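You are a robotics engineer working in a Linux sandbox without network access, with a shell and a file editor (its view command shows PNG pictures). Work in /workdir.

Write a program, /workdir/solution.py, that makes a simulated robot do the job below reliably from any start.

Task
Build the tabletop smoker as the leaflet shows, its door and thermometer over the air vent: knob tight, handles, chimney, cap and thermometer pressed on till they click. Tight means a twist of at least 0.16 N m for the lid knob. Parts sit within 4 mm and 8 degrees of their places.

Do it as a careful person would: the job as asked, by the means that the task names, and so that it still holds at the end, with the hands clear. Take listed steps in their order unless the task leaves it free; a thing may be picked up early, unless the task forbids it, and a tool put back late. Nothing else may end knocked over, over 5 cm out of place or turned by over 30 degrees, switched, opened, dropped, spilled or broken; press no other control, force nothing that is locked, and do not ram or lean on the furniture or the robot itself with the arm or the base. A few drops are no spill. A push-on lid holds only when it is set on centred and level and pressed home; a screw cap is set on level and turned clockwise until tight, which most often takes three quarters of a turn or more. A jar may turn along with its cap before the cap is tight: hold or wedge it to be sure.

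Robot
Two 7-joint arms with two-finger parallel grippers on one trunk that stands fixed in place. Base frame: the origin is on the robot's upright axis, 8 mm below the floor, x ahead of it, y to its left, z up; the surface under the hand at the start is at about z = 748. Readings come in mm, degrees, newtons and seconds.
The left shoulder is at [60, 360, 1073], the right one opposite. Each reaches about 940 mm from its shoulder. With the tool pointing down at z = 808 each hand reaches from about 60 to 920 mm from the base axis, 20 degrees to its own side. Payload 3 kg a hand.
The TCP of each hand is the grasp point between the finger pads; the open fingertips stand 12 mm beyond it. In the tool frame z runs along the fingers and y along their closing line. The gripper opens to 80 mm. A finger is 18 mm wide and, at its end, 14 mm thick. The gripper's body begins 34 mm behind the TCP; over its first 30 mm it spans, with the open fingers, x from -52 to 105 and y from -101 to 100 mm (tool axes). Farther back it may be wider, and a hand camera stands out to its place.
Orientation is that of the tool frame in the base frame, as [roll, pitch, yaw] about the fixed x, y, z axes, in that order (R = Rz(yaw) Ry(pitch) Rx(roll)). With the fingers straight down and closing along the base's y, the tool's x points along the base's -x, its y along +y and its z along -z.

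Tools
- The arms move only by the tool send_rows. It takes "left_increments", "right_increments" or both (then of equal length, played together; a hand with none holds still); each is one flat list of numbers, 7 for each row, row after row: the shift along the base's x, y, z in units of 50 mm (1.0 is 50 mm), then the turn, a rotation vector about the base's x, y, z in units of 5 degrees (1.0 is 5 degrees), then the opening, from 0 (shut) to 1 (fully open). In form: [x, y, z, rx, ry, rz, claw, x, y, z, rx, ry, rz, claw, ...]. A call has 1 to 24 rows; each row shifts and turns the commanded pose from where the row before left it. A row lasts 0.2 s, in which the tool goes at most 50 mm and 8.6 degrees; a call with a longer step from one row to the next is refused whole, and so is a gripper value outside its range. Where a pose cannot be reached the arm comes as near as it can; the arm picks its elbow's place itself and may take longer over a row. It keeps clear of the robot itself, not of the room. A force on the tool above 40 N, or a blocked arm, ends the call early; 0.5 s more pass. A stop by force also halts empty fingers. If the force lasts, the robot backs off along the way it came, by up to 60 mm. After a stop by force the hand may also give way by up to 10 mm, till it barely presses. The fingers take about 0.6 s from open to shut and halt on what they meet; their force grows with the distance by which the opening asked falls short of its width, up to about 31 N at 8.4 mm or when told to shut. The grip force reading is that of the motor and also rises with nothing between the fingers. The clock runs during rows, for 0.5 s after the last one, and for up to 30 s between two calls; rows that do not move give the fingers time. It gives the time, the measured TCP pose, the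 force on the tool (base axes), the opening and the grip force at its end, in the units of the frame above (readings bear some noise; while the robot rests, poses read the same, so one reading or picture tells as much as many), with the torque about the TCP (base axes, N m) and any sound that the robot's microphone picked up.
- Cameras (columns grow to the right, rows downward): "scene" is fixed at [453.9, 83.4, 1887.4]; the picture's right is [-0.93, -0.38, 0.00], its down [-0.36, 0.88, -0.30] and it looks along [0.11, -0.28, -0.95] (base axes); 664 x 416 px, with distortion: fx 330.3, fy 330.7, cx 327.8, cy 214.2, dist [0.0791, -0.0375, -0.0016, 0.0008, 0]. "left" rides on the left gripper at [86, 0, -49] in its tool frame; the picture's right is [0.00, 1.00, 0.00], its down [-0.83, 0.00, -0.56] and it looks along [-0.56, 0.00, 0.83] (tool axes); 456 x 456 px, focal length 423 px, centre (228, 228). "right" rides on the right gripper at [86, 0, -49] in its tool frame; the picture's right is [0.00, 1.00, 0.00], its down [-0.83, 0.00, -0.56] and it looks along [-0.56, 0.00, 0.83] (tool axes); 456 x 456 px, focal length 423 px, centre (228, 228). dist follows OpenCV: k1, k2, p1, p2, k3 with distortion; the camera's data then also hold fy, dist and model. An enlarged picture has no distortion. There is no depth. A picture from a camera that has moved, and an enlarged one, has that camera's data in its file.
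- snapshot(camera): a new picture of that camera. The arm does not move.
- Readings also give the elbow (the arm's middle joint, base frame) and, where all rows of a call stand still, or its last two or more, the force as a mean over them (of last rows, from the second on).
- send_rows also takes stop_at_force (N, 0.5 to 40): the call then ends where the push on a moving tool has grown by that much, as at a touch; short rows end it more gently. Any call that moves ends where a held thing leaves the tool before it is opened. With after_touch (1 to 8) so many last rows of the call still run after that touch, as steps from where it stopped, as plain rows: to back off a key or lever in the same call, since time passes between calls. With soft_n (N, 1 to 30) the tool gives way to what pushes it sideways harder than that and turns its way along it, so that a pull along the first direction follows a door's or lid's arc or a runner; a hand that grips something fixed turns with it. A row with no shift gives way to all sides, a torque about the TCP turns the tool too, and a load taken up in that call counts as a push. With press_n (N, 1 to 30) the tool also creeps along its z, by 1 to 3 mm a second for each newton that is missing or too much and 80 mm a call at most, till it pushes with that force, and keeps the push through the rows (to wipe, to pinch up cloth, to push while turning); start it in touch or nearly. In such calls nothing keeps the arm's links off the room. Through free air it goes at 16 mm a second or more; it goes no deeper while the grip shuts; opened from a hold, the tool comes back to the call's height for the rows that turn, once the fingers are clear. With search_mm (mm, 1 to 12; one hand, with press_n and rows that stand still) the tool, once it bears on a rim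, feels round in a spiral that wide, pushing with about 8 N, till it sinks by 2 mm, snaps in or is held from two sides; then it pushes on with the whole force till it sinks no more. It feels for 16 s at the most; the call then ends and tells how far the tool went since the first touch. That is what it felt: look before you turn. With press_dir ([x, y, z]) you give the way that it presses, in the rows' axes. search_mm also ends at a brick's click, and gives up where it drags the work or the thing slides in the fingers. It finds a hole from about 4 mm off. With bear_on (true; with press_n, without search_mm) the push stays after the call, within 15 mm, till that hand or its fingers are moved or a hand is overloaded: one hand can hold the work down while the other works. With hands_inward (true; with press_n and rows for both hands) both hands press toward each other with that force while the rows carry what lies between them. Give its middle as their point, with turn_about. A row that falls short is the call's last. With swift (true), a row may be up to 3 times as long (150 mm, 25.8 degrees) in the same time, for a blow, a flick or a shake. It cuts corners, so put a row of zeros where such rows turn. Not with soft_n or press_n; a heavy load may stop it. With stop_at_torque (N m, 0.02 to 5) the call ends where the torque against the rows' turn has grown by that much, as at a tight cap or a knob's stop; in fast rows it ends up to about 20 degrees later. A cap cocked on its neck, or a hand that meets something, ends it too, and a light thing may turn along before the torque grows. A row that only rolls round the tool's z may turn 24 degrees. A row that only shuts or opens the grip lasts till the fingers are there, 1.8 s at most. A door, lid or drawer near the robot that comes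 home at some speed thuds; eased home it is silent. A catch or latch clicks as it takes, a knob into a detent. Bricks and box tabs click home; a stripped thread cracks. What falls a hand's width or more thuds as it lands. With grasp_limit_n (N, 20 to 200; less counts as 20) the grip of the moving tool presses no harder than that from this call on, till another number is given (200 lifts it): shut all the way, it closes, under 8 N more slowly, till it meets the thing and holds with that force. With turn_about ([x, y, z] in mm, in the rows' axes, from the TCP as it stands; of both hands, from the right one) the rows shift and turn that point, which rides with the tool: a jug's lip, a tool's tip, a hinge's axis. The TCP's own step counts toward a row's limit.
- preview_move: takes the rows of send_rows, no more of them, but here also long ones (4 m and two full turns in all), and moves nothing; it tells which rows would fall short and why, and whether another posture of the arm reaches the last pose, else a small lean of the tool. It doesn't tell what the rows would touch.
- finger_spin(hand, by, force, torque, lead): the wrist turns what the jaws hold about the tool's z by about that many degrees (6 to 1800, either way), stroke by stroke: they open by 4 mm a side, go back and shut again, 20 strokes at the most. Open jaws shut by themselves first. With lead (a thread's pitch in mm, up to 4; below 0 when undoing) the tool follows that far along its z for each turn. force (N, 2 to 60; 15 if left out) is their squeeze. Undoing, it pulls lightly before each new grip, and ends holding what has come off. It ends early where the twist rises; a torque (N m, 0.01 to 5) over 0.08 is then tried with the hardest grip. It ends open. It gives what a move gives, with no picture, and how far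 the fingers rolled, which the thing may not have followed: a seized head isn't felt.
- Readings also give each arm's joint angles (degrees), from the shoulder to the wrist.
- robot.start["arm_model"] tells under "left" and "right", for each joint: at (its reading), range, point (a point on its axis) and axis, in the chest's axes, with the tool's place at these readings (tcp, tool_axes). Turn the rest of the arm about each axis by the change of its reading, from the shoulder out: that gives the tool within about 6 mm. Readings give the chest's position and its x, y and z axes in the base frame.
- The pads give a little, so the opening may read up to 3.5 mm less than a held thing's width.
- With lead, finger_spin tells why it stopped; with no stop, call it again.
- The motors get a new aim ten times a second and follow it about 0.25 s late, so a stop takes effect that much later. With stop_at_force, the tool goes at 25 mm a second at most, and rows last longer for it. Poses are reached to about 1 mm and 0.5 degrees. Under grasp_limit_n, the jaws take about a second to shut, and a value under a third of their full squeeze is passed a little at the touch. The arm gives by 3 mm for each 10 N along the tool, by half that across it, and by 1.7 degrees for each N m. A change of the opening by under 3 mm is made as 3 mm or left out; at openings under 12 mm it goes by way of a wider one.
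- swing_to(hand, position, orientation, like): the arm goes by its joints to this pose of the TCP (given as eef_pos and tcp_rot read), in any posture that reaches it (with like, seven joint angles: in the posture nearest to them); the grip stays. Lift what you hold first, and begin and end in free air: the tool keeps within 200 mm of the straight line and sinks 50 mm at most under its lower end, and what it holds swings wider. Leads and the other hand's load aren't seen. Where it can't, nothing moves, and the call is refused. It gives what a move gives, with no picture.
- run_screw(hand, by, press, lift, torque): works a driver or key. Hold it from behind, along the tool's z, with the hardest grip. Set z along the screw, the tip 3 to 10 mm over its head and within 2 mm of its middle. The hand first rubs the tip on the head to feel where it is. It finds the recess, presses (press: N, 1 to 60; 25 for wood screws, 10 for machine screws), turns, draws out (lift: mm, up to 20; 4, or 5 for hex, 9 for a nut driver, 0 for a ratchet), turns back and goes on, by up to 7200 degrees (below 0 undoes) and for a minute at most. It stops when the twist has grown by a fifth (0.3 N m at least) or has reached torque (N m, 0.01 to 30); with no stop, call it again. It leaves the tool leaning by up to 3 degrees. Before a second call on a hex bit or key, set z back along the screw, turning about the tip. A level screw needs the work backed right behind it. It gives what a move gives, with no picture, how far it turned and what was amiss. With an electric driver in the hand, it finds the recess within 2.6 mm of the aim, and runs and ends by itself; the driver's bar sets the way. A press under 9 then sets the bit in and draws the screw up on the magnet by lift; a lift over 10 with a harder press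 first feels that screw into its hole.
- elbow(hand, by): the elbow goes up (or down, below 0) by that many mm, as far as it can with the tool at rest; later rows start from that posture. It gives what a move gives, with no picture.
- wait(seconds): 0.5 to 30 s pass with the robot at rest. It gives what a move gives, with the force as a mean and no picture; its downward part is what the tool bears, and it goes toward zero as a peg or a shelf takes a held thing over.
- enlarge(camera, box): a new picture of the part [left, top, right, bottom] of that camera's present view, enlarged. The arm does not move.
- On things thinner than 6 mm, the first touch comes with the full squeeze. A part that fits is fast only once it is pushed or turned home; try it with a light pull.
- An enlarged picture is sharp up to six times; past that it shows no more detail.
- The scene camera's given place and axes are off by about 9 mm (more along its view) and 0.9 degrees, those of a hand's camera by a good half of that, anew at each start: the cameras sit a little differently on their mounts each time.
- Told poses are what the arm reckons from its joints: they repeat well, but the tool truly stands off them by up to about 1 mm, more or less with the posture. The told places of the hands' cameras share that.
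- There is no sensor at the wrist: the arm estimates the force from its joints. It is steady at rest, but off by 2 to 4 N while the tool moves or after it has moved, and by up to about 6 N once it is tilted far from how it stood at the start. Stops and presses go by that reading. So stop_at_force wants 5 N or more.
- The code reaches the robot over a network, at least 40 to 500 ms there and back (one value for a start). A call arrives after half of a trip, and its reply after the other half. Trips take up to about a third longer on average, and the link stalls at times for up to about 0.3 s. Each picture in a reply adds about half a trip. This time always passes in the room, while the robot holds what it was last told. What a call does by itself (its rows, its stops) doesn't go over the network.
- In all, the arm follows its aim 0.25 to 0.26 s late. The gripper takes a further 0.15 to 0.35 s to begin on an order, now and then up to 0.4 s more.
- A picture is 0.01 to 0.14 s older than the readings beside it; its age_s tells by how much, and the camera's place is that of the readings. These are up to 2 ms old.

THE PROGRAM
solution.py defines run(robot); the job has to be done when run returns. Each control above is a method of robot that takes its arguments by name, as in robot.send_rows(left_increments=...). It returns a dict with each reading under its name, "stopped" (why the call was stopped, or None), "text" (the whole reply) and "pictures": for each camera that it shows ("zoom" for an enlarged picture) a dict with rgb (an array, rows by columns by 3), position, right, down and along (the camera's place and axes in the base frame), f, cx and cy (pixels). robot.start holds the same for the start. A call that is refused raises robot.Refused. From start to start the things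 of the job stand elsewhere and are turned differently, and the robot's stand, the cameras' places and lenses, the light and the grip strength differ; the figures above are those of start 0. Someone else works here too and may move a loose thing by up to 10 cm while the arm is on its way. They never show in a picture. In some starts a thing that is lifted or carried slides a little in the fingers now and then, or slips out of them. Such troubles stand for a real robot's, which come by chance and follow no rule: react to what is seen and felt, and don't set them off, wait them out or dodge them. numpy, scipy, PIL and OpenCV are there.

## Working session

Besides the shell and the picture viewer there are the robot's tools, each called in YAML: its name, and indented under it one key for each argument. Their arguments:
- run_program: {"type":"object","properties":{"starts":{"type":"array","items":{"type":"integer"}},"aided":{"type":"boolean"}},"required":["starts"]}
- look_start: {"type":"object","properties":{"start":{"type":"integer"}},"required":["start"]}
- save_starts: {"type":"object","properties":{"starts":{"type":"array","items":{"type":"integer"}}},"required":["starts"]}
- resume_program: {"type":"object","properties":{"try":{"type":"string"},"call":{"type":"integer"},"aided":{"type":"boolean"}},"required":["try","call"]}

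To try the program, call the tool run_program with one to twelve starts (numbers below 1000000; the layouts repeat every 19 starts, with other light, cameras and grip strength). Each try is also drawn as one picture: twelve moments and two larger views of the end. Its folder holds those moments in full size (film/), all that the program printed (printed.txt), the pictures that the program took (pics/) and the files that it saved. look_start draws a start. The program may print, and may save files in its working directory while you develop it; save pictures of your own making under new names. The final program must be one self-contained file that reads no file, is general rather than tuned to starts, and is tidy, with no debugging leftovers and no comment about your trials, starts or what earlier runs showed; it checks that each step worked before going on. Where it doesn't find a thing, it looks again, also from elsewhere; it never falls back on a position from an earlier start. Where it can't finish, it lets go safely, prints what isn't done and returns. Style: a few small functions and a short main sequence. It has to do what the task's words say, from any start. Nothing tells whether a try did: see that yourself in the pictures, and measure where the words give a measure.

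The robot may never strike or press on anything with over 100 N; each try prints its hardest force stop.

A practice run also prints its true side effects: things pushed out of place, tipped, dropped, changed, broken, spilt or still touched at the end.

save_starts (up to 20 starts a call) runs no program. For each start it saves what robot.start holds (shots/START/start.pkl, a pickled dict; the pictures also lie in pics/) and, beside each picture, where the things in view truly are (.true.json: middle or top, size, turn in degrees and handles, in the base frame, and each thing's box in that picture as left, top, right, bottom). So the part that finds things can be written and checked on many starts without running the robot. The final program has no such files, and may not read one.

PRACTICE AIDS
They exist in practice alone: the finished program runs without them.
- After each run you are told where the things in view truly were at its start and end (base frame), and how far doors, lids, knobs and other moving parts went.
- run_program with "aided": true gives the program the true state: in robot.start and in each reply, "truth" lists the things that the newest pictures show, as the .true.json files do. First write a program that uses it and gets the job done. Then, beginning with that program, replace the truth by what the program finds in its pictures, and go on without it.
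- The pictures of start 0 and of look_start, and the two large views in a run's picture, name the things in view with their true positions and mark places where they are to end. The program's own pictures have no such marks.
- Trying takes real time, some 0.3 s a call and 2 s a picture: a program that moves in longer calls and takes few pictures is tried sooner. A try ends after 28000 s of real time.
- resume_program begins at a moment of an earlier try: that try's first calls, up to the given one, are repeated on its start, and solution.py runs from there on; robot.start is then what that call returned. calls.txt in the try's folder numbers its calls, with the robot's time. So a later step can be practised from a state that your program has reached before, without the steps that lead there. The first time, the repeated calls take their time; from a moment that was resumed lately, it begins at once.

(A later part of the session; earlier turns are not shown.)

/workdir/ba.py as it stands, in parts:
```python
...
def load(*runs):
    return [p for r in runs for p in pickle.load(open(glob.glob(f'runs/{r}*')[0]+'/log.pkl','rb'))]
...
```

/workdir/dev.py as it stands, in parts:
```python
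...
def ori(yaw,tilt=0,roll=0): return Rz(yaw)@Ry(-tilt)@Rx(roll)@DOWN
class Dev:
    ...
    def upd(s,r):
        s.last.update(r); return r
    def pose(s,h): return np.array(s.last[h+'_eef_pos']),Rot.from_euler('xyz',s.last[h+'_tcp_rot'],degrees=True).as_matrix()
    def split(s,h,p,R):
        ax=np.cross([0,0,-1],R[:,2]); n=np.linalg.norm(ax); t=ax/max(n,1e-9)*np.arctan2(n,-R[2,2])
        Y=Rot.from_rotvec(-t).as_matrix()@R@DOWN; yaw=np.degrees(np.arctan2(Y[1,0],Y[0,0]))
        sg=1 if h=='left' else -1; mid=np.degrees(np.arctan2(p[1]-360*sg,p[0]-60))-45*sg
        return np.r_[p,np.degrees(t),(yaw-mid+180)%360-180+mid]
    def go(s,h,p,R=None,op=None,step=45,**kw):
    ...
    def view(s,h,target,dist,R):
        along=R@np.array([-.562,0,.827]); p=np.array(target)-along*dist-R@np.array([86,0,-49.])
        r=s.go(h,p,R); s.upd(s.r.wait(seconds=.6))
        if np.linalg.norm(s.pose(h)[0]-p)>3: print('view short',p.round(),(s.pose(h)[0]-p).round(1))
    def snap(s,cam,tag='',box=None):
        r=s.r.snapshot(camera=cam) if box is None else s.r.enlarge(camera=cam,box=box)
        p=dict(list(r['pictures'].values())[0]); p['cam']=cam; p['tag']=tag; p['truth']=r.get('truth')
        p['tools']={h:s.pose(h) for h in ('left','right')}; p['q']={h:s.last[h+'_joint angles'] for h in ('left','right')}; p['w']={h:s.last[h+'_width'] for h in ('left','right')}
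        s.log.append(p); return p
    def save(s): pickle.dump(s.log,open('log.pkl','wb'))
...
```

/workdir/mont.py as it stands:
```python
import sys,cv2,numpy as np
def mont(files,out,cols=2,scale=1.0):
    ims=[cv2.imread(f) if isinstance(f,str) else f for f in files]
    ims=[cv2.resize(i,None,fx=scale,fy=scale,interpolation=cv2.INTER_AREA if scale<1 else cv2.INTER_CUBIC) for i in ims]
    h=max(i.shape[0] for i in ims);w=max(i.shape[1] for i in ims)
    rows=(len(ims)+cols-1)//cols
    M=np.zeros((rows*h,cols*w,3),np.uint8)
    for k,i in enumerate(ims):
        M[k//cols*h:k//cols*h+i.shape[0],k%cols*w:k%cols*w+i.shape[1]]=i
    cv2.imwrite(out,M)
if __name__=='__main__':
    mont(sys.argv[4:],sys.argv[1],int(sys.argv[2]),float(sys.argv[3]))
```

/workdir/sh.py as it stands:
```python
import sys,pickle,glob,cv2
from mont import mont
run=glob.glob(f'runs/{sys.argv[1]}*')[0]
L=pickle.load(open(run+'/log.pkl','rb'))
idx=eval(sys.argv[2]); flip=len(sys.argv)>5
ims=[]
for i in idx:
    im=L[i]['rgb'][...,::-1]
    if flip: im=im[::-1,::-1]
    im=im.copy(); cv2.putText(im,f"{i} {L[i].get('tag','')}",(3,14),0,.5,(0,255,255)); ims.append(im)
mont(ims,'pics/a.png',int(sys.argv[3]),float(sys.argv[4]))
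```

resume_program:
  try: "012_start0"
  call: 251
  aided: true

```text
start 0: the program ran to its end; ended at 457 s after 30 calls; force stops 0; side effects: none; picture: runs/014_start0/film.png
truly, at the start (base frame, mm): fire bowl middle [650.0, -298.0, 798.0], turned -119.0 degrees; charcoal basket middle [643.0, -78.0, 769.0], turned -129.0 degrees; hickory chunk middle [516.0, -114.0, 766.0], turned -111.0 degrees; smoker barrel middle [901.0, -166.0, 814.0], turned -144.0 degrees; fire door middle [372.0, -399.0, 792.0], turned -119.0 degrees; water pan middle [337.0, -559.0, 780.0], turned -125.0 degrees; cooking grate middle [705.0, 111.0, 761.0], turned -109.0 degrees; smoker lid middle [553.0, -492.0, 783.0], turned -100.0 degrees; side handle middle [552.0, -691.0, 771.0], turned -99.0 degrees; side handle middle [544.0, -741.0, 771.0], turned -99.0 degrees; chimney middle [437.0, -284.0, 788.0], turned -119.0 degrees; chimney cap middle [410.0, -334.0, 772.0], turned -119.0 degrees; lid thermometer middle [467.0, -231.0, 784.0], turned -119.0 degrees; parts stand middle [415.0, -323.0, 771.0], turned -119.0 degrees
truly, at the end (base frame, mm): fire bowl middle [650.0, -297.0, 798.0], turned -119.0 degrees; smoker barrel middle [643.0, -293.0, 902.0], turned -119.0 degrees; fire door middle [563.0, -250.0, 894.0], turned -119.0 degrees; smoker lid middle [647.0, -297.0, 995.0], turned -118.0 degrees; side handle middle [702.0, -196.0, 945.0], turned -118.0 degrees; side handle middle [594.0, -395.0, 945.0], turned -116.0 degrees; lid knob middle [647.0, -297.0, 1037.0], turned 136.0 degrees; chimney middle [687.0, -319.0, 1046.0], turned -119.0 degrees; chimney cap middle [687.0, -319.0, 1081.0], turned -119.0 degrees; lid thermometer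 middle [607.0, -275.0, 1014.0], turned -120.0 degrees; parts stand middle [415.0, -323.0, 771.0], turned -119.0 degrees
at [466.6, -232.4, 807.5] F [0.4, 0.2, 1.7] T [0.03, -0.09, 0.14] w 53.8 []
lifted [467.9, -231.5, 1130.2] F [-0.1, -1.5, 1.2] T [0.16, -0.24, 0.05] w 35.0 []
STOP stopped in row 8 (right hand): the force on the tool changed by as much as 
thermo [607.0, -274.9, 1074.1] F [1.9, -0.9, -0.2] T [0.26, 0.04, 0.1] w 35.0 []
   TRUE lid thermometer [607.0, -275.0, 1040.0] -29.0 1 [1014.0, 1066.0]
STOP stopped in row 12 (right hand): the force on the tool changed by as much as
thermo [608.1, -274.4, 1077.1] F [0.7, -0.6, 0.0] T [0.11, -0.1, 0.06] w 0.0 []
6 [608.5, -274.5, 1075.0] F [0.4, -0.7, 6.2] T [0.05, -0.05, -0.01] w 0.0 []
10 [608.3, -274.7, 1071.0] F [-0.1, -1.0, 6.7] T [0.11, -0.17, 0.05] w 0.0 []
14 [608.5, -274.5, 1069.4] F [-1.1, -2.6, 12.8] T [0.17, 0.06, 0.08] w 0.0 []
17 [608.4, -274.7, 1068.4] F [-1.3, -1.0, 16.6] T [0.07, 0.01, 0.04] w 0.0 []
20 [608.3, -274.8, 1067.9] F [-1.4, -1.7, 21.2] T [0.05, 0.09, 0.02] w 0.0 []
25 [608.1, -274.5, 1061.6] F [-1.5, -2.3, 17.8] T [0.01, -0.17, 0.06] w 0.0 []
25 [608.1, -274.7, 1054.5] F [-1.4, -1.7, 19.8] T [0.05, -0.08, 0.13] w 0.0 []
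25 [608.0, -274.6, 1052.6] F [-6.6, -3.1, 26.6] T [0.01, -0.09, 0.12] w 0.0 ['heard: snap']
   TRUE lid thermometer [607.0, -275.0, 1014.0] -30.0 0 [988.0, 1040.0]
87.00222992897034
```

```bash
cd /workdir
python3 mont.py pics/a.png 3 0.75 shots/{1,3,8,9,11,13,14,15,17}/pics/000_scene.png; python3 - <<'EOF'
import json,pickle,collections
S=collections.defaultdict(set)
for s in range(19):
    for c in ('scene','left','right'):
        for t in json.load(open(f'/workdir/shots/{s}/pics/000_{c}.true.json'))['things']:
            S[t['name']].add(tuple(t['size']))
            if 'leaf' in t['name']: print(s,t)
for k,v in S.items(): print(k,v)
st=pickle.load(open('/workdir/shots/0/start.pkl','rb'))
for h in ('left','right'):
    m=st['arm_model'][h]; print({k:(v if k!='joints' else [j['range'] for j in v]) for k,v in m.items()})
EOF
```

```text
fire bowl {(179.0, 186.0, 101.0)}
charcoal basket {(100.0, 100.0, 42.0)}
hickory chunk {(37.0, 37.0, 36.0)}
smoker barrel {(238.0, 194.0, 132.0)}
fire door {(60.0, 9.0, 68.0)}
water pan {(147.0, 147.0, 64.0)}
cooking grate {(169.0, 169.0, 26.0)}
smoker lid {(182.0, 182.0, 70.0)}
side handle {(16.0, 70.0, 31.0)}
chimney {(27.0, 27.0, 60.0)}
chimney cap {(38.0, 38.0, 28.0)}
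lid thermometer {(36.0, 36.0, 52.0)}
parts stand {(250.0, 70.0, 46.0)}
lid knob {(30.0, 30.0, 34.0)}
hopper {(118.0, 118.0, 74.0)}
skin spout {(35.0, 35.0, 42.0)}
handle rest {(90.0, 80.0, 20.0)}
{'at': [35.17, -0.76, 4.48, 113.57, 0.07, 67.16, 39.64], 'range': [[-164.0, 164.0], [-99.0, 99.0], [-164.0, 164.0], [6.0, 174.0], [-164.0, 164.0], [-33.0, 179.0], [-209.0, 119.0]], 'point': [[60.0, 360.0, 0.0], [60.0, 360.0, 0.0], [56.6, 362.4, 316.0], [120.1, 309.8, 317.1], [417.3, 63.6, 244.2], [417.3, 63.6, 244.2], [485.1, 7.4, 137.2]], 'axis': [[0.0, 0.0, -1.0], [0.5759, 0.8175, 0.0], [0.0108, -0.0076, -0.9999], [0.638, 0.77, 0.001], [-0.71, 0.5878, 0.3878], [0.6377, 0.7703, -0.0001], [-0.0002, 0.0003, 1.0]], 'slides': [False, False, False, False, False, False, False], 'tcp': [485.2, 7.4, 37.2], 'tool_axes': [[-1.0, -0.0005, -0.0002], [-0.0004, 1.0, -0.0003], [0.0002, -0.0003, -1.0]]}
{'at': [-0.8, -37.03, -0.03, 151.54, 0.0, 65.47, -0.82], 'range': [[-164.0, 164.0], [-99.0, 99.0], [-164.0, 164.0], [6.0, 174.0], [-164.0, 164.0], [-33.0, 179.0], [-209.0, 119.0]], 'point': [[60.0, -360.0, 0.0], [60.0, -360.0, 0.0], [-130.3, -357.3, 252.3], [-64.4, -358.3, 302.0], [319.2, -363.8, 217.8], [319.2, -363.8, 217.8], [407.2, -365.0, 110.8]], 'axis': [[0.0, 0.0, 1.0], [0.014, 0.9999, 0.0], [-0.6022, 0.0084, 0.7983], [0.0143, 0.9999, 0.0003], [0.9098, -0.0129, -0.4148], [0.0143, 0.9999, 0.0002], [0.0004, 0.0002, -1.0]], 'slides': [False, False, False, False, False, False, False], 'tcp': [407.2, -365.0, 10.8], 'tool_axes': [[-1.0, 0.0001, -0.0004], [0.0001, 1.0, 0.0002], [0.0004, 0.0002, -1.0]]}
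```

View /workdir/pics/a.png

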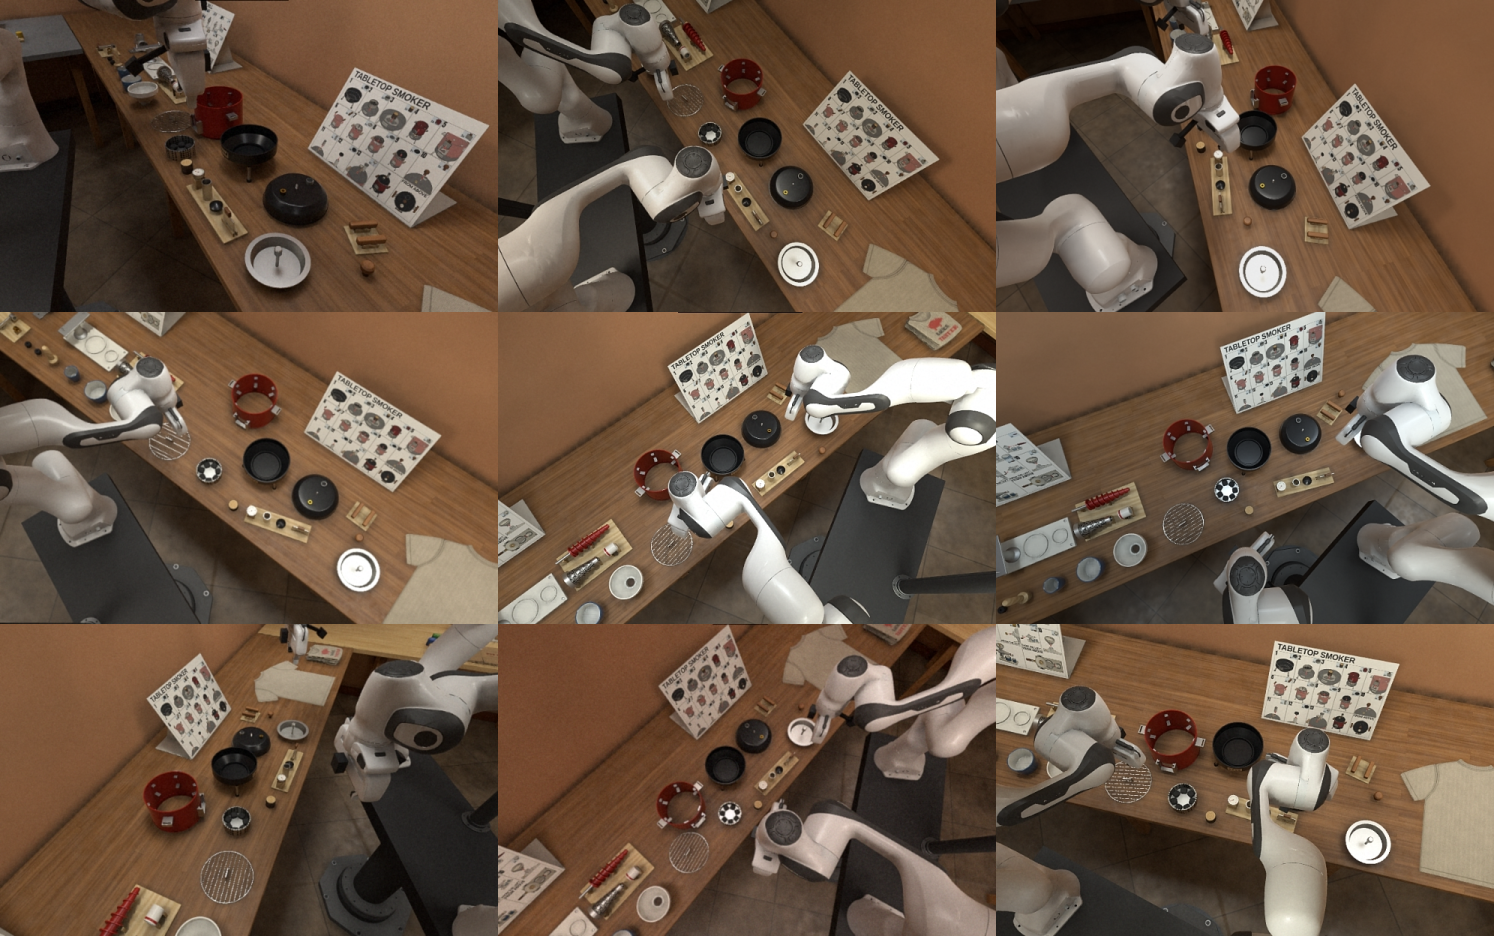

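```bash
cd /workdir && cat dev.py > solution.py && cat >> solution.py <<'EOF'
def run(robot):
    d=Dev(robot); t=time.time(); T={}
    def note(p):
        for x in p['truth'] or []: T[x['name'],round(x['centre'][1]/25) if 'side handle'==x['name'] else 0]=x
    SG={'left':1,'right':-1}
    def park(h): d.go(h,[390,590*SG[h],1200],ori(35*SG[h]))
    for h in SG: p,R=d.pose(h); d.go(h,[p[0],p[1],1200]); park(h)
    note(d.snap('scene','scene'))
    for h,s in SG.items():
        for x,y,z,yaw,tilt in [(400,560,1200,15,-12),(430,320,1200,0,-12),(430,80,1200,-10,-12),(700,250,1200,80,-10),(640,360,1130,-0,-10),(700,420,1200,-90,-10),(620,300,1150,-180,-15)]:
            d.go(h,[x,y*s,z],ori(yaw*s,tilt)); d.st(h); d.upd(robot.wait(seconds=.5)); note(d.snap(h,'survey'))
        d.go(h,[500,360*s,1200],ori(0)); park(h); d.st(h,'before elbow'); d.upd(robot.elbow(hand=h,by=200)); d.st(h,'after')
    for h,s in SG.items():
        things=[x for x in T.values() if x['name'].split()[-1] in('bowl','basket','chunk','barrel','door','pan','grate','lid','handle','knob','chimney') and (x['centre'][1]>-50)==(h=='left')]
        for x in sorted(things,key=lambda x:-s*x['centre'][1]):
            c=np.array(x['centre']); c[2]=800; az=np.degrees(np.arctan2(c[1]-360*s,c[0]-60)); r=np.hypot(c[1]-360*s,c[0]-60)
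            d.view(h,c,290,ori(az,0 if r>560 else -15 if r>420 else -30)); note(d.snap(h,x['name']))
        p,R=d.pose(h); d.go(h,[min(p[0],600),p[1],1150]); park(h)
    pickle.dump(list(T.values()),open('truth.pkl','wb'))
    d.save(); print(' '*1900,time.time()-t)
EOF
```

```text
(no output)
```

run_program:
  starts: [1,2,3,4]
  aided: true

```text
start 1: the program ran to its end; ended at 142 s after 95 calls; force stops 0; side effects: none; picture: runs/015_start1/film.png
truly, at the start (base frame, mm): fire bowl middle [725.0, 56.0, 797.0], turned -79.0 degrees; charcoal basket middle [524.0, 192.0, 768.0], turned -79.0 degrees; hickory chunk middle [523.0, 85.0, 765.0], turned -79.0 degrees; smoker barrel middle [689.0, 309.0, 813.0], turned -79.0 degrees; fire door middle [574.0, -198.0, 791.0], turned -79.0 degrees; water pan middle [648.0, -340.0, 779.0], turned -79.0 degrees; cooking grate middle [534.0, 417.0, 760.0], turned -55.0 degrees; smoker lid middle [783.0, -162.0, 782.0], turned -79.0 degrees; side handle middle [896.0, -315.0, 770.0], turned -104.0 degrees; side handle middle [884.0, -364.0, 770.0], turned -104.0 degrees; lid knob middle [831.0, -423.0, 764.0], turned 33.0 degrees; chimney middle [552.0, -68.0, 787.0], turned -79.0 degrees; chimney cap middle [562.0, -124.0, 771.0], turned -79.0 degrees; lid thermometer middle [541.0, -8.0, 783.0], turned -79.0 degrees; parts stand middle [560.0, -112.0, 770.0], turned -79.0 degrees
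truly, at the end (base frame, mm): fire bowl middle [725.0, 56.0, 797.0], turned -79.0 degrees; hickory chunk middle [523.0, 85.0, 765.0], turned -79.0 degrees; smoker barrel middle [689.0, 309.0, 813.0], turned -79.0 degrees; fire door middle [574.0, -198.0, 791.0], turned -79.0 degrees; water pan middle [648.0, -340.0, 779.0], turned -79.0 degrees; smoker lid middle [783.0, -162.0, 782.0], turned -79.0 degrees; side handle middle [896.0, -315.0, 770.0], turned -104.0 degrees; side handle middle [884.0, -364.0, 770.0], turned -104.0 degrees; lid knob middle [831.0, -423.0, 764.0], turned 33.0 degrees; chimney middle [552.0, -68.0, 787.0], turned -79.0 degrees; chimney cap middle [562.0, -124.0, 771.0], turned -79.0 degrees; lid thermometer middle [541.0, -8.0, 783.0], turned -79.0 degrees
5.4, 2.9, 79.8, -11.0, 84.7, -91.0] []
 76.8 [619.6, -299.5, 1150.7] [-179.8, -14.9, 0.2] F [2.4, -0.7, -1.5] T [0.07, 0.16, -0.04] w 80.1 0.1 q [-1.9, -8.0, 8.1, 120.1, -0.3, 53.0, -173.9] []
before elbow 86.6 [389.1, -589.9, 1200.5] [179.8, 0.1, 145.0] F [2.0, 0.9, -0.3] T [-0.01, 0.27, -0.1] w 80.1 0.0 q [-37.2, -28.7, 1.7, 128.2, 1.0, 80.3, -0.9] []
after 87.5 [389.5, -589.3, 1200.5] [-180.0, 0.2, 145.2] F [2.0, 0.6, -0.4] T [-0.02, 0.26, -0.03] w 80.1 0.1 q [-37.2, -28.7, 1.9, 128.3, 0.9, 80.3, -0.9] ['right hand out of reach, approached as far as the arm can: row 1']
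                                                                                                                                                                                                                                                                                                                                                                                                                                                                                                                                                                                                                                                                                                                                                                                                                                                                                                                                                                                                                                                                                                                                                                                                                                                                                                                                                                                                                                                                                                                                                                                                                                                                                                                                                                                                                                                                                                                                                                             107.48434782028198

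start 2: the program ran to its end; ended at 160 s after 95 calls; force stops 0; side effects: none; picture: runs/015_start2/film.png
truly, at the start (base frame, mm): fire bowl middle [739.0, 35.0, 795.0], turned -62.0 degrees; charcoal basket middle [519.0, 130.0, 766.0], turned -83.0 degrees; hickory chunk middle [487.0, -3.0, 763.0], turned -160.0 degrees; smoker barrel middle [679.0, 260.0, 811.0], turned -78.0 degrees; fire door middle [577.0, -250.0, 789.0], turned -78.0 degrees; water pan middle [661.0, -397.0, 777.0], turned -77.0 degrees; cooking grate middle [497.0, 354.0, 758.0], turned -68.0 degrees; smoker lid middle [792.0, -196.0, 780.0], turned -53.0 degrees; side handle middle [898.0, -354.0, 768.0], turned -106.0 degrees; side handle middle [885.0, -402.0, 768.0], turned -106.0 degrees; lid knob middle [949.0, -452.0, 762.0], turned 66.0 degrees; chimney middle [551.0, -120.0, 785.0], turned -78.0 degrees; chimney cap middle [563.0, -176.0, 769.0], turned -78.0 degrees; lid thermometer middle [539.0, -61.0, 781.0], turned -78.0 degrees; parts stand middle [560.0, -164.0, 768.0], turned -78.0 degrees; hopper middle [434.0, 550.0, 782.0], turned -78.0 degrees
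truly, at the end (base frame, mm): fire bowl middle [739.0, 35.0, 795.0], turned -62.0 degrees; charcoal basket middle [519.0, 130.0, 766.0], turned -83.0 degrees; hickory chunk middle [487.0, -3.0, 763.0], turned -160.0 degrees; smoker barrel middle [679.0, 260.0, 811.0], turned -78.0 degrees; fire door middle [577.0, -250.0, 789.0], turned -78.0 degrees; water pan middle [661.0, -397.0, 777.0], turned -77.0 degrees; cooking grate middle [497.0, 354.0, 758.0], turned -68.0 degrees; smoker lid middle [792.0, -196.0, 780.0], turned -53.0 degrees; side handle middle [898.0, -354.0, 768.0], turned -106.0 degrees; side handle middle [885.0, -402.0, 768.0], turned -106.0 degrees; lid knob middle [949.0, -452.0, 762.0], turned 66.0 degrees; chimney middle [551.0, -120.0, 785.0], turned -78.0 degrees; chimney cap middle [563.0, -176.0, 769.0], turned -78.0 degrees; lid thermometer middle [539.0, -61.0, 781.0], turned -78.0 degrees; hopper middle [434.0, 550.0, 782.0], turned -78.0 degrees; cone screen middle [555.0, 681.0, 796.0], turned 75.0 degrees
.3, 1150.2] [-179.8, -15.1, 0.2] F [0.7, -1.7, 1.1] T [0.13, 0.19, -0.04] w 79.9 0.1 q [-11.0, -8.2, 16.7, 120.2, 1.4, 52.5, -175.0] []
before elbow 98.5 [390.8, -589.3, 1200.4] [180.0, -0.3, 145.1] F [-1.2, -0.4, 0.0] T [0.1, -0.23, -0.09] w 79.9 0.0 q [-50.9, -29.1, 12.9, 127.7, 6.3, 81.1, -5.8] []
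after 99.6 [390.8, -589.2, 1200.4] [180.0, -0.3, 145.2] F [-1.3, -0.4, -0.1] T [0.11, -0.24, -0.09] w 79.9 0.0 q [-50.9, -29.1, 12.9, 127.7, 6.3, 81.1, -5.8] ['right hand out of reach, approached as far as the arm can: row 1']
view short [ 872. -444.  991.] [-22.2  -5.9   9.3]
                                                                                                                                                                                                                                                                                                                                                                                                                                                                                                                                                                                                                                                                                                                                                                                                                                                                                                                                                                                                                                                                                                                                                                                                                                                                                                                                                                                                                                                                                                                                                                                                                                                                                                                                                                                                                                                                                                                                                                             116.96737933158875

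start 3: the program ran to its end; ended at 173 s after 95 calls; force stops 0; side effects: none; picture: runs/015_start3/film.png
truly, at the start (base frame, mm): fire bowl middle [735.0, 59.0, 786.0], turned -70.0 degrees; charcoal basket middle [540.0, 161.0, 757.0], turned -62.0 degrees; hickory chunk middle [523.0, 15.0, 754.0], turned -78.0 degrees; smoker barrel middle [729.0, 331.0, 802.0], turned -50.0 degrees; fire door middle [636.0, -242.0, 780.0], turned -70.0 degrees; water pan middle [735.0, -442.0, 768.0], turned -51.0 degrees; cooking grate middle [467.0, 372.0, 749.0], turned -60.0 degrees; smoker lid middle [808.0, -158.0, 771.0], turned -59.0 degrees; side handle middle [904.0, -326.0, 758.0], turned -55.0 degrees; side handle middle [933.0, -367.0, 758.0], turned -55.0 degrees; lid knob middle [680.0, -319.0, 753.0], turned -39.0 degrees; chimney middle [593.0, -117.0, 776.0], turned -70.0 degrees; chimney cap middle [612.0, -171.0, 760.0], turned -70.0 degrees; lid thermometer middle [573.0, -60.0, 772.0], turned -70.0 degrees; parts stand middle [608.0, -159.0, 759.0], turned -70.0 degrees; hopper middle [379.0, 558.0, 773.0], turned -70.0 degrees
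truly, at the end (base frame, mm): fire bowl middle [735.0, 59.0, 786.0], turned -70.0 degrees; charcoal basket middle [540.0, 161.0, 757.0], turned -62.0 degrees; hickory chunk middle [523.0, 15.0, 754.0], turned -78.0 degrees; smoker barrel middle [729.0, 331.0, 802.0], turned -50.0 degrees; fire door middle [636.0, -242.0, 780.0], turned -70.0 degrees; water pan middle [735.0, -442.0, 768.0], turned -51.0 degrees; cooking grate middle [467.0, 372.0, 749.0], turned -60.0 degrees; smoker lid middle [808.0, -158.0, 771.0], turned -59.0 degrees; side handle middle [904.0, -326.0, 758.0], turned -55.0 degrees; side handle middle [933.0, -367.0, 758.0], turned -55.0 degrees; lid knob middle [680.0, -319.0, 753.0], turned -39.0 degrees; chimney middle [593.0, -117.0, 776.0], turned -70.0 degrees; chimney cap middle [612.0, -171.0, 760.0], turned -70.0 degrees; lid thermometer middle [573.0, -60.0, 772.0], turned -70.0 degrees; hopper middle [379.0, 558.0, 773.0], turned -70.0 degrees; skin spout middle [522.0, 591.0, 786.0], turned 98.0 degrees
.1, 4.4, 80.1, -11.0, 84.4, -90.9] []
 91.8 [619.7, -299.2, 1149.4] [-179.8, -15.0, 0.4] F [0.1, -0.5, 0.6] T [0.24, 0.04, -0.01] w 80.0 0.1 q [-3.3, -8.0, 9.4, 120.4, -0.1, 52.5, -174.2] []
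before elbow 103.8 [391.3, -588.7, 1199.5] [-179.9, -0.2, 144.9] F [0.7, -0.1, 0.9] T [0.01, 0.14, -0.04] w 80.0 0.1 q [-40.4, -28.4, 4.6, 128.0, 2.1, 80.5, -1.6] []
after 105.1 [391.4, -588.7, 1199.5] [-179.9, -0.2, 144.9] F [0.7, 0.1, 0.7] T [0.0, 0.15, -0.04] w 80.0 0.1 q [-40.4, -28.4, 4.6, 128.0, 2.1, 80.5, -1.6] ['right hand out of reach, approached as far as the arm can: row 1']
                                                                                                                                                                                                                                                                                                                                                                                                                                                                                                                                                                                                                                                                                                                                                                                                                                                                                                                                                                                                                                                                                                                                                                                                                                                                                                                                                                                                                                                                                                                                                                                                                                                                                                                                                                                                                                                                                                                                                                             125.47284483909607

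start 4: the program ran to its end; ended at 129 s after 92 calls; force stops 0; side effects: none; picture: runs/015_start4/film.png
truly, at the start (base frame, mm): fire bowl middle [753.0, 32.0, 782.0], turned -81.0 degrees; charcoal basket middle [554.0, 167.0, 754.0], turned -86.0 degrees; hickory chunk middle [517.0, 25.0, 751.0], turned 19.0 degrees; smoker barrel middle [724.0, 286.0, 799.0], turned -81.0 degrees; fire door middle [597.0, -219.0, 777.0], turned -81.0 degrees; water pan middle [764.0, -495.0, 765.0], turned 131.0 degrees; cooking grate middle [545.0, 388.0, 746.0], turned -71.0 degrees; smoker lid middle [806.0, -187.0, 768.0], turned -81.0 degrees; side handle middle [870.0, -324.0, 755.0], turned -68.0 degrees; side handle middle [889.0, -370.0, 755.0], turned -68.0 degrees; chimney middle [577.0, -88.0, 773.0], turned -81.0 degrees; chimney cap middle [586.0, -144.0, 757.0], turned -81.0 degrees; lid thermometer middle [568.0, -28.0, 769.0], turned -81.0 degrees; parts stand middle [584.0, -132.0, 756.0], turned -81.0 degrees; skin spout middle [639.0, 594.0, 783.0], turned 88.0 degrees; hopper middle [493.0, 587.0, 770.0], turned -81.0 degrees
truly, at the end (base frame, mm): fire bowl middle [753.0, 32.0, 782.0], turned -81.0 degrees; charcoal basket middle [554.0, 167.0, 754.0], turned -86.0 degrees; hickory chunk middle [517.0, 25.0, 751.0], turned 19.0 degrees; smoker barrel middle [724.0, 286.0, 799.0], turned -81.0 degrees; fire door middle [597.0, -219.0, 777.0], turned -81.0 degrees; water pan middle [764.0, -495.0, 765.0], turned 131.0 degrees; cooking grate middle [545.0, 388.0, 746.0], turned -71.0 degrees; smoker lid middle [806.0, -187.0, 768.0], turned -81.0 degrees; side handle middle [870.0, -324.0, 755.0], turned -68.0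 degrees; side handle middle [889.0, -370.0, 755.0], turned -68.0 degrees; chimney middle [577.0, -88.0, 773.0], turned -81.0 degrees; chimney cap middle [586.0, -144.0, 757.0], turned -81.0 degrees; lid thermometer middle [568.0, -28.0, 769.0], turned -81.0 degrees; hopper middle [493.0, 587.0, 770.0], turned -81.0 degrees
, 15.1, 10.2, 80.3, -12.7, 84.5, -89.8] []
 72.4 [620.8, -299.7, 1149.9] [179.7, -14.9, 0.5] F [-0.7, 0.6, -0.7] T [-0.07, -0.19, 0.11] w 80.0 0.0 q [-8.6, -8.0, 14.5, 120.0, 0.3, 52.9, -174.5] []
before elbow 81.6 [389.5, -589.6, 1199.6] [179.6, 0.0, 145.2] F [0.0, 0.1, -1.3] T [-0.11, 0.0, 0.09] w 80.0 0.0 q [-46.6, -29.0, 9.1, 128.2, 4.9, 80.6, -4.5] []
after 82.5 [389.7, -589.3, 1199.4] [179.8, 0.0, 145.3] F [0.5, -0.4, -1.3] T [0.01, 0.03, 0.13] w 80.0 0.0 q [-46.5, -29.0, 9.2, 128.3, 4.7, 80.5, -4.5] ['right hand out of reach, approached as far as the arm can: row 1']
                                                                                                                                                                                                                                                                                                                                                                                                                                                                                                                                                                                                                                                                                                                                                                                                                                                                                                                                                                                                                                                                                                                                                                                                                                                                                                                                                                                                                                                                                                                                                     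                                                                                                                                                                                                                                                                                                                                                                                                                        98.89973306655884
```

```bash
cd /workdir; ls runs | tail -5
```

```text
014_start0
015_start1
015_start2
015_start3
015_start4
```

```bash
cd /workdir
sed -i 's/^def run(robot):/def print(*a): open("out.txt","a").write(" ".join(map(str,a))+"\\n")\ndef run(robot):/' solution.py
```

```text
(no output)
```

run_program:
  starts: [8,9,11,13,14,15,17,19]
  aided: true

```text
start 8: the program ran to its end; ended at 158 s after 95 calls; force stops 0; side effects: none; picture: runs/016_start8/film.png
truly, at the start (base frame, mm): fire bowl middle [704.0, -257.0, 795.0], turned -111.0 degrees; charcoal basket middle [624.0, -52.0, 766.0], turned -133.0 degrees; hickory chunk middle [508.0, -137.0, 763.0], turned 173.0 degrees; smoker barrel middle [923.0, -143.0, 811.0], turned -116.0 degrees; fire door middle [409.0, -390.0, 789.0], turned -126.0 degrees; water pan middle [360.0, -656.0, 777.0], turned -172.0 degrees; cooking grate middle [723.0, 152.0, 758.0], turned -103.0 degrees; smoker lid middle [600.0, -465.0, 780.0], turned -106.0 degrees; side handle middle [617.0, -668.0, 768.0], turned -139.0 degrees; side handle middle [579.0, -701.0, 768.0], turned -139.0 degrees; lid knob middle [435.0, -503.0, 762.0], turned -164.0 degrees; chimney middle [488.0, -283.0, 785.0], turned -126.0 degrees; chimney cap middle [454.0, -330.0, 769.0], turned -126.0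 degrees; lid thermometer middle [524.0, -235.0, 781.0], turned -126.0 degrees; parts stand middle [461.0, -320.0, 768.0], turned -126.0 degrees
truly, at the end (base frame, mm): smoker barrel middle [923.0, -143.0, 811.0], turned -116.0 degrees; fire door middle [409.0, -390.0, 789.0], turned -126.0 degrees; water pan middle [360.0, -656.0, 777.0], turned -172.0 degrees; cooking grate middle [723.0, 152.0, 758.0], turned -103.0 degrees; smoker lid middle [600.0, -465.0, 780.0], turned -106.0 degrees; side handle middle [617.0, -668.0, 768.0], turned -139.0 degrees; side handle middle [579.0, -701.0, 768.0], turned -139.0 degrees; lid knob middle [435.0, -503.0, 762.0], turned -164.0 degrees

start 9: the program ran to its end; ended at 133 s after 95 calls; force stops 0; side effects: none; picture: runs/016_start9/film.png
truly, at the start (base frame, mm): fire bowl middle [699.0, 137.0, 794.0], turned -73.0 degrees; charcoal basket middle [501.0, 248.0, 766.0], turned -79.0 degrees; hickory chunk middle [501.0, 79.0, 763.0], turned 54.0 degrees; smoker barrel middle [807.0, 378.0, 811.0], turned -69.0 degrees; fire door middle [651.0, -146.0, 789.0], turned -54.0 degrees; water pan middle [736.0, -378.0, 777.0], turned 138.0 degrees; cooking grate middle [443.0, 461.0, 758.0], turned -63.0 degrees; smoker lid middle [782.0, -73.0, 780.0], turned -73.0 degrees; side handle middle [876.0, -208.0, 767.0], turned -73.0 degrees; side handle middle [890.0, -256.0, 767.0], turned -73.0 degrees; lid knob middle [816.0, -292.0, 762.0], turned 144.0 degrees; chimney middle [575.0, -37.0, 785.0], turned -54.0 degrees; chimney cap middle [608.0, -84.0, 769.0], turned -54.0 degrees; lid thermometer middle [541.0, 12.0, 781.0], turned -54.0 degrees; hopper middle [363.0, 650.0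, 782.0], turned -73.0 degrees
truly, at the end (base frame, mm): fire bowl middle [699.0, 137.0, 794.0], turned -73.0 degrees; charcoal basket middle [501.0, 248.0, 766.0], turned -79.0 degrees; hickory chunk middle [501.0, 79.0, 763.0], turned 54.0 degrees; smoker barrel middle [807.0, 378.0, 811.0], turned -69.0 degrees; fire door middle [651.0, -146.0, 789.0], turned -54.0 degrees; water pan middle [736.0, -378.0, 777.0], turned 138.0 degrees; cooking grate middle [443.0, 461.0, 758.0], turned -63.0 degrees; smoker lid middle [782.0, -73.0, 780.0], turned -73.0 degrees; side handle middle [876.0, -208.0, 767.0], turned -73.0 degrees; side handle middle [890.0, -256.0, 767.0], turned -73.0 degrees; lid knob middle [816.0, -292.0, 762.0], turned 144.0 degrees; chimney middle [575.0, -37.0, 785.0], turned -54.0 degrees; chimney cap middle [608.0, -84.0, 769.0], turned -54.0 degrees; lid thermometer middle [541.0, 12.0, 781.0], turned -54.0 degrees; hopper middle [363.0, 650.0, 782.0], turned -73.0 degrees; skin spout middle [507.0, 677.0, 795.0], turned 96.0 degrees

start 11: the program ran to its end; ended at 136 s after 95 calls; force stops 0; side effects: none; picture: runs/016_start11/film.png
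truly, at the start (base frame, mm): fire bowl middle [700.0, -161.0, 790.0], turned -115.0 degrees; charcoal basket middle [673.0, 61.0, 762.0], turned -105.0 degrees; hickory chunk middle [552.0, 78.0, 759.0], turned 171.0 degrees; smoker barrel middle [888.0, 29.0, 807.0], turned -104.0 degrees; fire door middle [420.0, -295.0, 785.0], turned -115.0 degrees; water pan middle [384.0, -529.0, 773.0], turned -151.0 degrees; cooking grate middle [727.0, 251.0, 754.0], turned -105.0 degrees; smoker lid middle [613.0, -375.0, 776.0], turned -111.0 degrees; side handle middle [621.0, -558.0, 763.0], turned -99.0 degrees; side handle middle [614.0, -607.0, 763.0], turned -99.0 degrees; lid knob middle [326.0, -391.0, 758.0], turned 36.0 degrees; chimney middle [477.0, -176.0, 781.0], turned -115.0 degrees; chimney cap middle [453.0, -228.0, 765.0], turned -115.0 degrees; lid thermometer middle [504.0, -122.0, 777.0], turned -115.0 degrees; parts stand middle [458.0, -217.0, 764.0], turned -115.0 degrees; handle rest middle [617.0, -583.0, 751.0], turned -99.0 degrees
truly, at the end (base frame, mm): fire bowl middle [700.0, -161.0, 790.0], turned -115.0 degrees; charcoal basket middle [673.0, 61.0, 762.0], turned -105.0 degrees; hickory chunk middle [552.0, 78.0, 759.0], turned 171.0 degrees; smoker barrel middle [888.0, 29.0, 807.0], turned -104.0 degrees; fire door middle [420.0, -295.0, 785.0], turned -115.0 degrees; water pan middle [384.0, -529.0, 773.0], turned -151.0 degrees; cooking grate middle [727.0, 251.0, 754.0], turned -105.0 degrees; smoker lid middle [613.0, -375.0, 776.0], turned -111.0 degrees; side handle middle [621.0, -558.0, 763.0], turned -99.0 degrees; side handle middle [614.0, -607.0, 763.0], turned -99.0 degrees; lid knob middle [326.0, -391.0,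 758.0], turned 36.0 degrees; chimney middle [477.0, -176.0, 781.0], turned -115.0 degrees; chimney cap middle [453.0, -228.0, 765.0], turned -115.0 degrees; lid thermometer middle [504.0, -122.0, 777.0], turned -115.0 degrees

start 13: the program ran to its end; ended at 133 s after 95 calls; force stops 0; side effects: none; picture: runs/016_start13/film.png
truly, at the start (base frame, mm): fire bowl middle [682.0, -268.0, 788.0], turned -90.0 degrees; charcoal basket middle [634.0, -89.0, 759.0], turned -81.0 degrees; hickory chunk middle [509.0, -93.0, 756.0], turned -107.0 degrees; smoker barrel middle [865.0, -109.0, 804.0], turned -101.0 degrees; fire door middle [379.0, -416.0, 782.0], turned -121.0 degrees; water pan middle [359.0, -692.0, 770.0], turned -103.0 degrees; cooking grate middle [668.0, 134.0, 751.0], turned -103.0 degrees; smoker lid middle [578.0, -492.0, 773.0], turned -113.0 degrees; side handle middle [548.0, -634.0, 761.0], turned -83.0 degrees; side handle middle [554.0, -684.0, 761.0], turned -83.0 degrees; lid knob middle [570.0, -755.0, 755.0], turned 70.0 degrees; chimney middle [449.0, -303.0, 778.0], turned -121.0 degrees; chimney cap middle [419.0, -352.0, 762.0], turned -121.0 degrees; lid thermometer middle [480.0, -252.0, 774.0], turned -121.0 degrees; parts stand middle [426.0, -342.0, 761.0], turned -121.0 degrees; handle rest middle [551.0, -659.0, 748.0], turned -83.0 degrees
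truly, at the end (base frame, mm): fire bowl middle [682.0, -268.0, 788.0], turned -90.0 degrees; charcoal basket middle [634.0, -89.0, 759.0], turned -81.0 degrees; hickory chunk middle [509.0, -93.0, 756.0], turned -107.0 degrees; smoker barrel middle [865.0, -109.0, 804.0], turned -101.0 degrees; fire door middle [379.0, -416.0, 782.0], turned -121.0 degrees; water pan middle [359.0, -692.0, 770.0], turned -103.0 degrees; cooking grate middle [668.0, 134.0, 751.0], turned -103.0 degrees; smoker lid middle [578.0, -492.0, 773.0], turned -113.0 degrees; side handle middle [548.0, -634.0, 761.0], turned -83.0 degrees; side handle middle [554.0, -684.0, 761.0], turned -83.0 degrees; lid knob middle [570.0, -755.0, 755.0], turned 70.0 degrees; chimney middle [449.0, -303.0, 778.0], turned -121.0 degrees; chimney cap middle [419.0, -352.0, 762.0], turned -121.0 degrees; lid thermometer middle [480.0, -252.0, 774.0], turned -121.0 degrees

start 14: the program ran to its end; ended at 138 s after 95 calls; force stops 0; side effects: none; picture: runs/016_start14/film.png
truly, at the start (base frame, mm): fire bowl middle [682.0, -287.0, 792.0], turned -118.0 degrees; charcoal basket middle [688.0, -65.0, 763.0], turned -129.0 degrees; hickory chunk middle [553.0, -140.0, 760.0], turned -91.0 degrees; smoker barrel middle [899.0, -136.0, 808.0], turned -94.0 degrees; fire door middle [406.0, -392.0, 786.0], turned -118.0 degrees; water pan middle [381.0, -555.0, 774.0], turned -104.0 degrees; cooking grate middle [732.0, 122.0, 755.0], turned -108.0 degrees; smoker lid middle [589.0, -493.0, 777.0], turned -113.0 degrees; side handle middle [580.0, -693.0, 765.0], turned -117.0 degrees; side handle middle [557.0, -738.0, 765.0], turned -117.0 degrees; lid knob middle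 [466.0, -701.0, 759.0], turned 28.0 degrees; chimney middle [470.0, -276.0, 782.0], turned -118.0 degrees; chimney cap middle [443.0, -326.0, 766.0], turned -118.0 degrees; lid thermometer middle [498.0, -223.0, 778.0], turned -118.0 degrees; parts stand middle [448.0, -316.0, 765.0], turned -118.0 degrees; handle rest middle [569.0, -716.0, 752.0], turned -117.0 degrees
truly, at the end (base frame, mm): fire bowl middle [682.0, -287.0, 792.0], turned -118.0 degrees; charcoal basket middle [688.0, -65.0, 763.0], turned -129.0 degrees; hickory chunk middle [553.0, -140.0, 760.0], turned -91.0 degrees; smoker barrel middle [899.0, -136.0, 808.0], turned -94.0 degrees; fire door middle [406.0, -392.0, 786.0], turned -118.0 degrees; water pan middle [381.0, -555.0, 774.0], turned -104.0 degrees; cooking grate middle [732.0, 122.0, 755.0], turned -108.0 degrees; smoker lid middle [589.0, -493.0, 777.0], turned -113.0 degrees; side handle middle [580.0, -693.0, 765.0], turned -117.0 degrees; side handle middle [557.0, -738.0, 765.0], turned -117.0 degrees; lid knob middle [466.0, -701.0, 759.0], turned 28.0 degrees; chimney middle [470.0, -276.0, 782.0], turned -118.0 degrees; chimney cap middle [443.0, -326.0, 766.0], turned -118.0 degrees; lid thermometer middle [498.0, -223.0, 778.0], turned -118.0 degrees

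start 15: the program ran to its end; ended at 145 s after 95 calls; force stops 0; side effects: none; picture: runs/016_start15/film.png
truly, at the start (base frame, mm): fire bowl middle [789.0, -62.0, 788.0], turned -113.0 degrees; charcoal basket middle [704.0, 129.0, 759.0], turned -93.0 degrees; hickory chunk middle [597.0, 52.0, 756.0], turned -142.0 degrees; smoker barrel middle [899.0, 168.0, 804.0], turned -113.0 degrees; fire door middle [516.0, -207.0, 782.0], turned -115.0 degrees; water pan middle [491.0, -366.0, 770.0], turned -159.0 degrees; cooking grate middle [821.0, 336.0, 751.0], turned -101.0 degrees; smoker lid middle [716.0, -276.0, 773.0], turned -113.0 degrees; side handle middle [718.0, -438.0, 761.0], turned -112.0 degrees; side handle middle [699.0, -484.0, 761.0], turned -112.0 degrees; lid knob middle [534.0, -506.0, 755.0], turned 126.0 degrees; chimney middle [574.0, -88.0, 778.0], turned -115.0 degrees; chimney cap middle [550.0, -139.0, 762.0], turned -115.0 degrees; lid thermometer middle [600.0, -33.0, 774.0], turned -115.0 degrees; parts stand middle [555.0, -128.0, 761.0], turned -115.0 degrees; handle rest middle [709.0, -461.0, 748.0], turned -112.0 degrees
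truly, at the end (base frame, mm): fire bowl middle [789.0, -62.0, 788.0], turned -113.0 degrees; charcoal basket middle [704.0, 129.0, 759.0], turned -93.0 degrees; hickory chunk middle [597.0, 52.0, 756.0], turned -142.0 degrees; smoker barrel middle [899.0, 168.0, 804.0], turned -113.0 degrees; fire door middle [516.0, -207.0, 782.0], turned -115.0 degrees; water pan middle [491.0, -366.0, 770.0], turned -159.0 degrees; cooking grate middle [821.0, 336.0, 751.0], turned -101.0 degrees; smoker lid middle [716.0, -276.0, 773.0], turned -113.0 degrees; side handle middle [718.0, -438.0, 761.0], turned -112.0 degrees; side handle middle [699.0, -484.0, 761.0], turned -112.0 degrees; lid knob middle [534.0, -506.0, 755.0], turned 126.0 degrees; chimney middle [574.0, -88.0, 778.0], turned -115.0 degrees; chimney cap middle [550.0, -139.0, 762.0], turned -115.0 degrees; lid thermometer middle [600.0, -33.0, 774.0], turned -115.0 degrees

start 17: the program ran to its end; ended at 128 s after 95 calls; force stops 0; side effects: none; picture: runs/016_start17/film.png
truly, at the start (base frame, mm): fire bowl middle [766.0, 57.0, 788.0], turned -71.0 degrees; charcoal basket middle [519.0, 151.0, 760.0], turned -76.0 degrees; hickory chunk middle [503.0, 31.0, 757.0], turned -69.0 degrees; smoker barrel middle [678.0, 277.0, 805.0], turned -76.0 degrees; fire door middle [613.0, -208.0, 783.0], turned -80.0 degrees; water pan middle [667.0, -487.0, 771.0], turned -68.0 degrees; cooking grate middle [493.0, 366.0, 752.0], turned -66.0 degrees; smoker lid middle [749.0, -195.0, 774.0], turned -48.0 degrees; side handle middle [918.0, -347.0, 761.0], turned -90.0 degrees; side handle middle [917.0, -397.0, 761.0], turned -90.0 degrees; lid knob middle [840.0, -461.0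, 756.0], turned -37.0 degrees; chimney middle [592.0, -77.0, 779.0], turned -80.0 degrees; chimney cap middle [601.0, -133.0, 763.0], turned -80.0 degrees; lid thermometer middle [582.0, -17.0, 775.0], turned -80.0 degrees; parts stand middle [599.0, -121.0, 762.0], turned -80.0 degrees; hopper middle [425.0, 561.0, 776.0], turned -76.0 degrees
truly, at the end (base frame, mm): fire bowl middle [766.0, 57.0, 788.0], turned -71.0 degrees; charcoal basket middle [519.0, 151.0, 760.0], turned -76.0 degrees; hickory chunk middle [503.0, 31.0, 757.0], turned -69.0 degrees; smoker barrel middle [678.0, 277.0, 805.0], turned -76.0 degrees; fire door middle [613.0, -208.0, 783.0], turned -80.0 degrees; water pan middle [667.0, -487.0, 771.0], turned -68.0 degrees; cooking grate middle [493.0, 366.0, 752.0], turned -66.0 degrees; smoker lid middle [749.0, -195.0, 774.0], turned -48.0 degrees; side handle middle [918.0, -347.0, 761.0], turned -90.0 degrees; side handle middle [917.0, -397.0, 761.0], turned -90.0 degrees; lid knob middle [840.0, -461.0, 756.0], turned -37.0 degrees; chimney middle [592.0, -77.0, 779.0], turned -80.0 degrees; chimney cap middle [601.0, -133.0, 763.0], turned -80.0 degrees; lid thermometer middle [582.0, -17.0, 775.0], turned -80.0 degrees; hopper middle [425.0, 561.0, 776.0], turned -76.0 degrees; skin spout middle [570.0, 578.0, 789.0], turned 92.0 degrees

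start 19: the program ran to its end; ended at 160 s after 95 calls; force stops 0; side effects: none; picture: runs/016_start19/film.png
truly, at the start (base frame, mm): fire bowl middle [650.0, -298.0, 780.0], turned -119.0 degrees; charcoal basket middle [643.0, -78.0, 752.0], turned -129.0 degrees; hickory chunk middle [516.0, -114.0, 749.0], turned -111.0 degrees; smoker barrel middle [901.0, -166.0, 797.0], turned -144.0 degrees; fire door middle [372.0, -399.0, 775.0], turned -119.0 degrees; water pan middle [337.0, -559.0, 763.0], turned -125.0 degrees; cooking grate middle [705.0, 111.0, 744.0], turned -109.0 degrees; smoker lid middle [553.0, -492.0, 766.0], turned -100.0 degrees; side handle middle [552.0, -691.0, 753.0], turned -99.0 degrees; side handle middle [544.0, -741.0, 753.0], turned -99.0 degrees; lid knob middle [402.0, -750.0, 748.0], turned 135.0 degrees; chimney middle [437.0, -284.0, 771.0], turned -119.0 degrees; chimney cap middle [410.0, -334.0, 755.0], turned -119.0 degrees; lid thermometer middle [467.0, -231.0, 767.0], turned -119.0 degrees; parts stand middle [415.0, -323.0, 754.0], turned -119.0 degrees; hopper middle [785.0, 301.0, 768.0], turned -119.0 degrees
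truly, at the end (base frame, mm): fire bowl middle [650.0, -298.0, 780.0], turned -119.0 degrees; charcoal basket middle [643.0, -78.0, 752.0], turned -129.0 degrees; hickory chunk middle [516.0, -114.0, 749.0], turned -111.0 degrees; smoker barrel middle [901.0, -166.0, 797.0], turned -144.0 degrees; fire door middle [372.0, -399.0, 775.0], turned -119.0 degrees; water pan middle [337.0, -559.0, 763.0], turned -125.0 degrees; cooking grate middle [705.0, 111.0, 744.0], turned -109.0 degrees; smoker lid middle [553.0, -492.0, 766.0], turned -100.0 degrees; side handle middle [552.0, -691.0, 753.0], turned -99.0 degrees; side handle middle [544.0, -741.0, 753.0], turned -99.0 degrees; lid knob middle [402.0, -750.0, 748.0], turned 135.0 degrees; chimney middle [437.0, -284.0, 771.0], turned -119.0 degrees; chimney cap middle [410.0, -334.0, 755.0], turned -119.0 degrees; lid thermometer middle [467.0, -231.0, 767.0], turned -119.0 degrees
```

```bash
cd /workdir; for r in runs/016*; do tail -1 $r/out.txt | tr -d ' '; done; python3 sh.py 015_start1 "range(1,25)" 6 0.68 f
```

```text
115.47800588607788
102.21143651008606
109.42384338378906
113.9934995174408
102.74572467803955
126.72261333465576
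124.8203022480011
111.4249918460846
```

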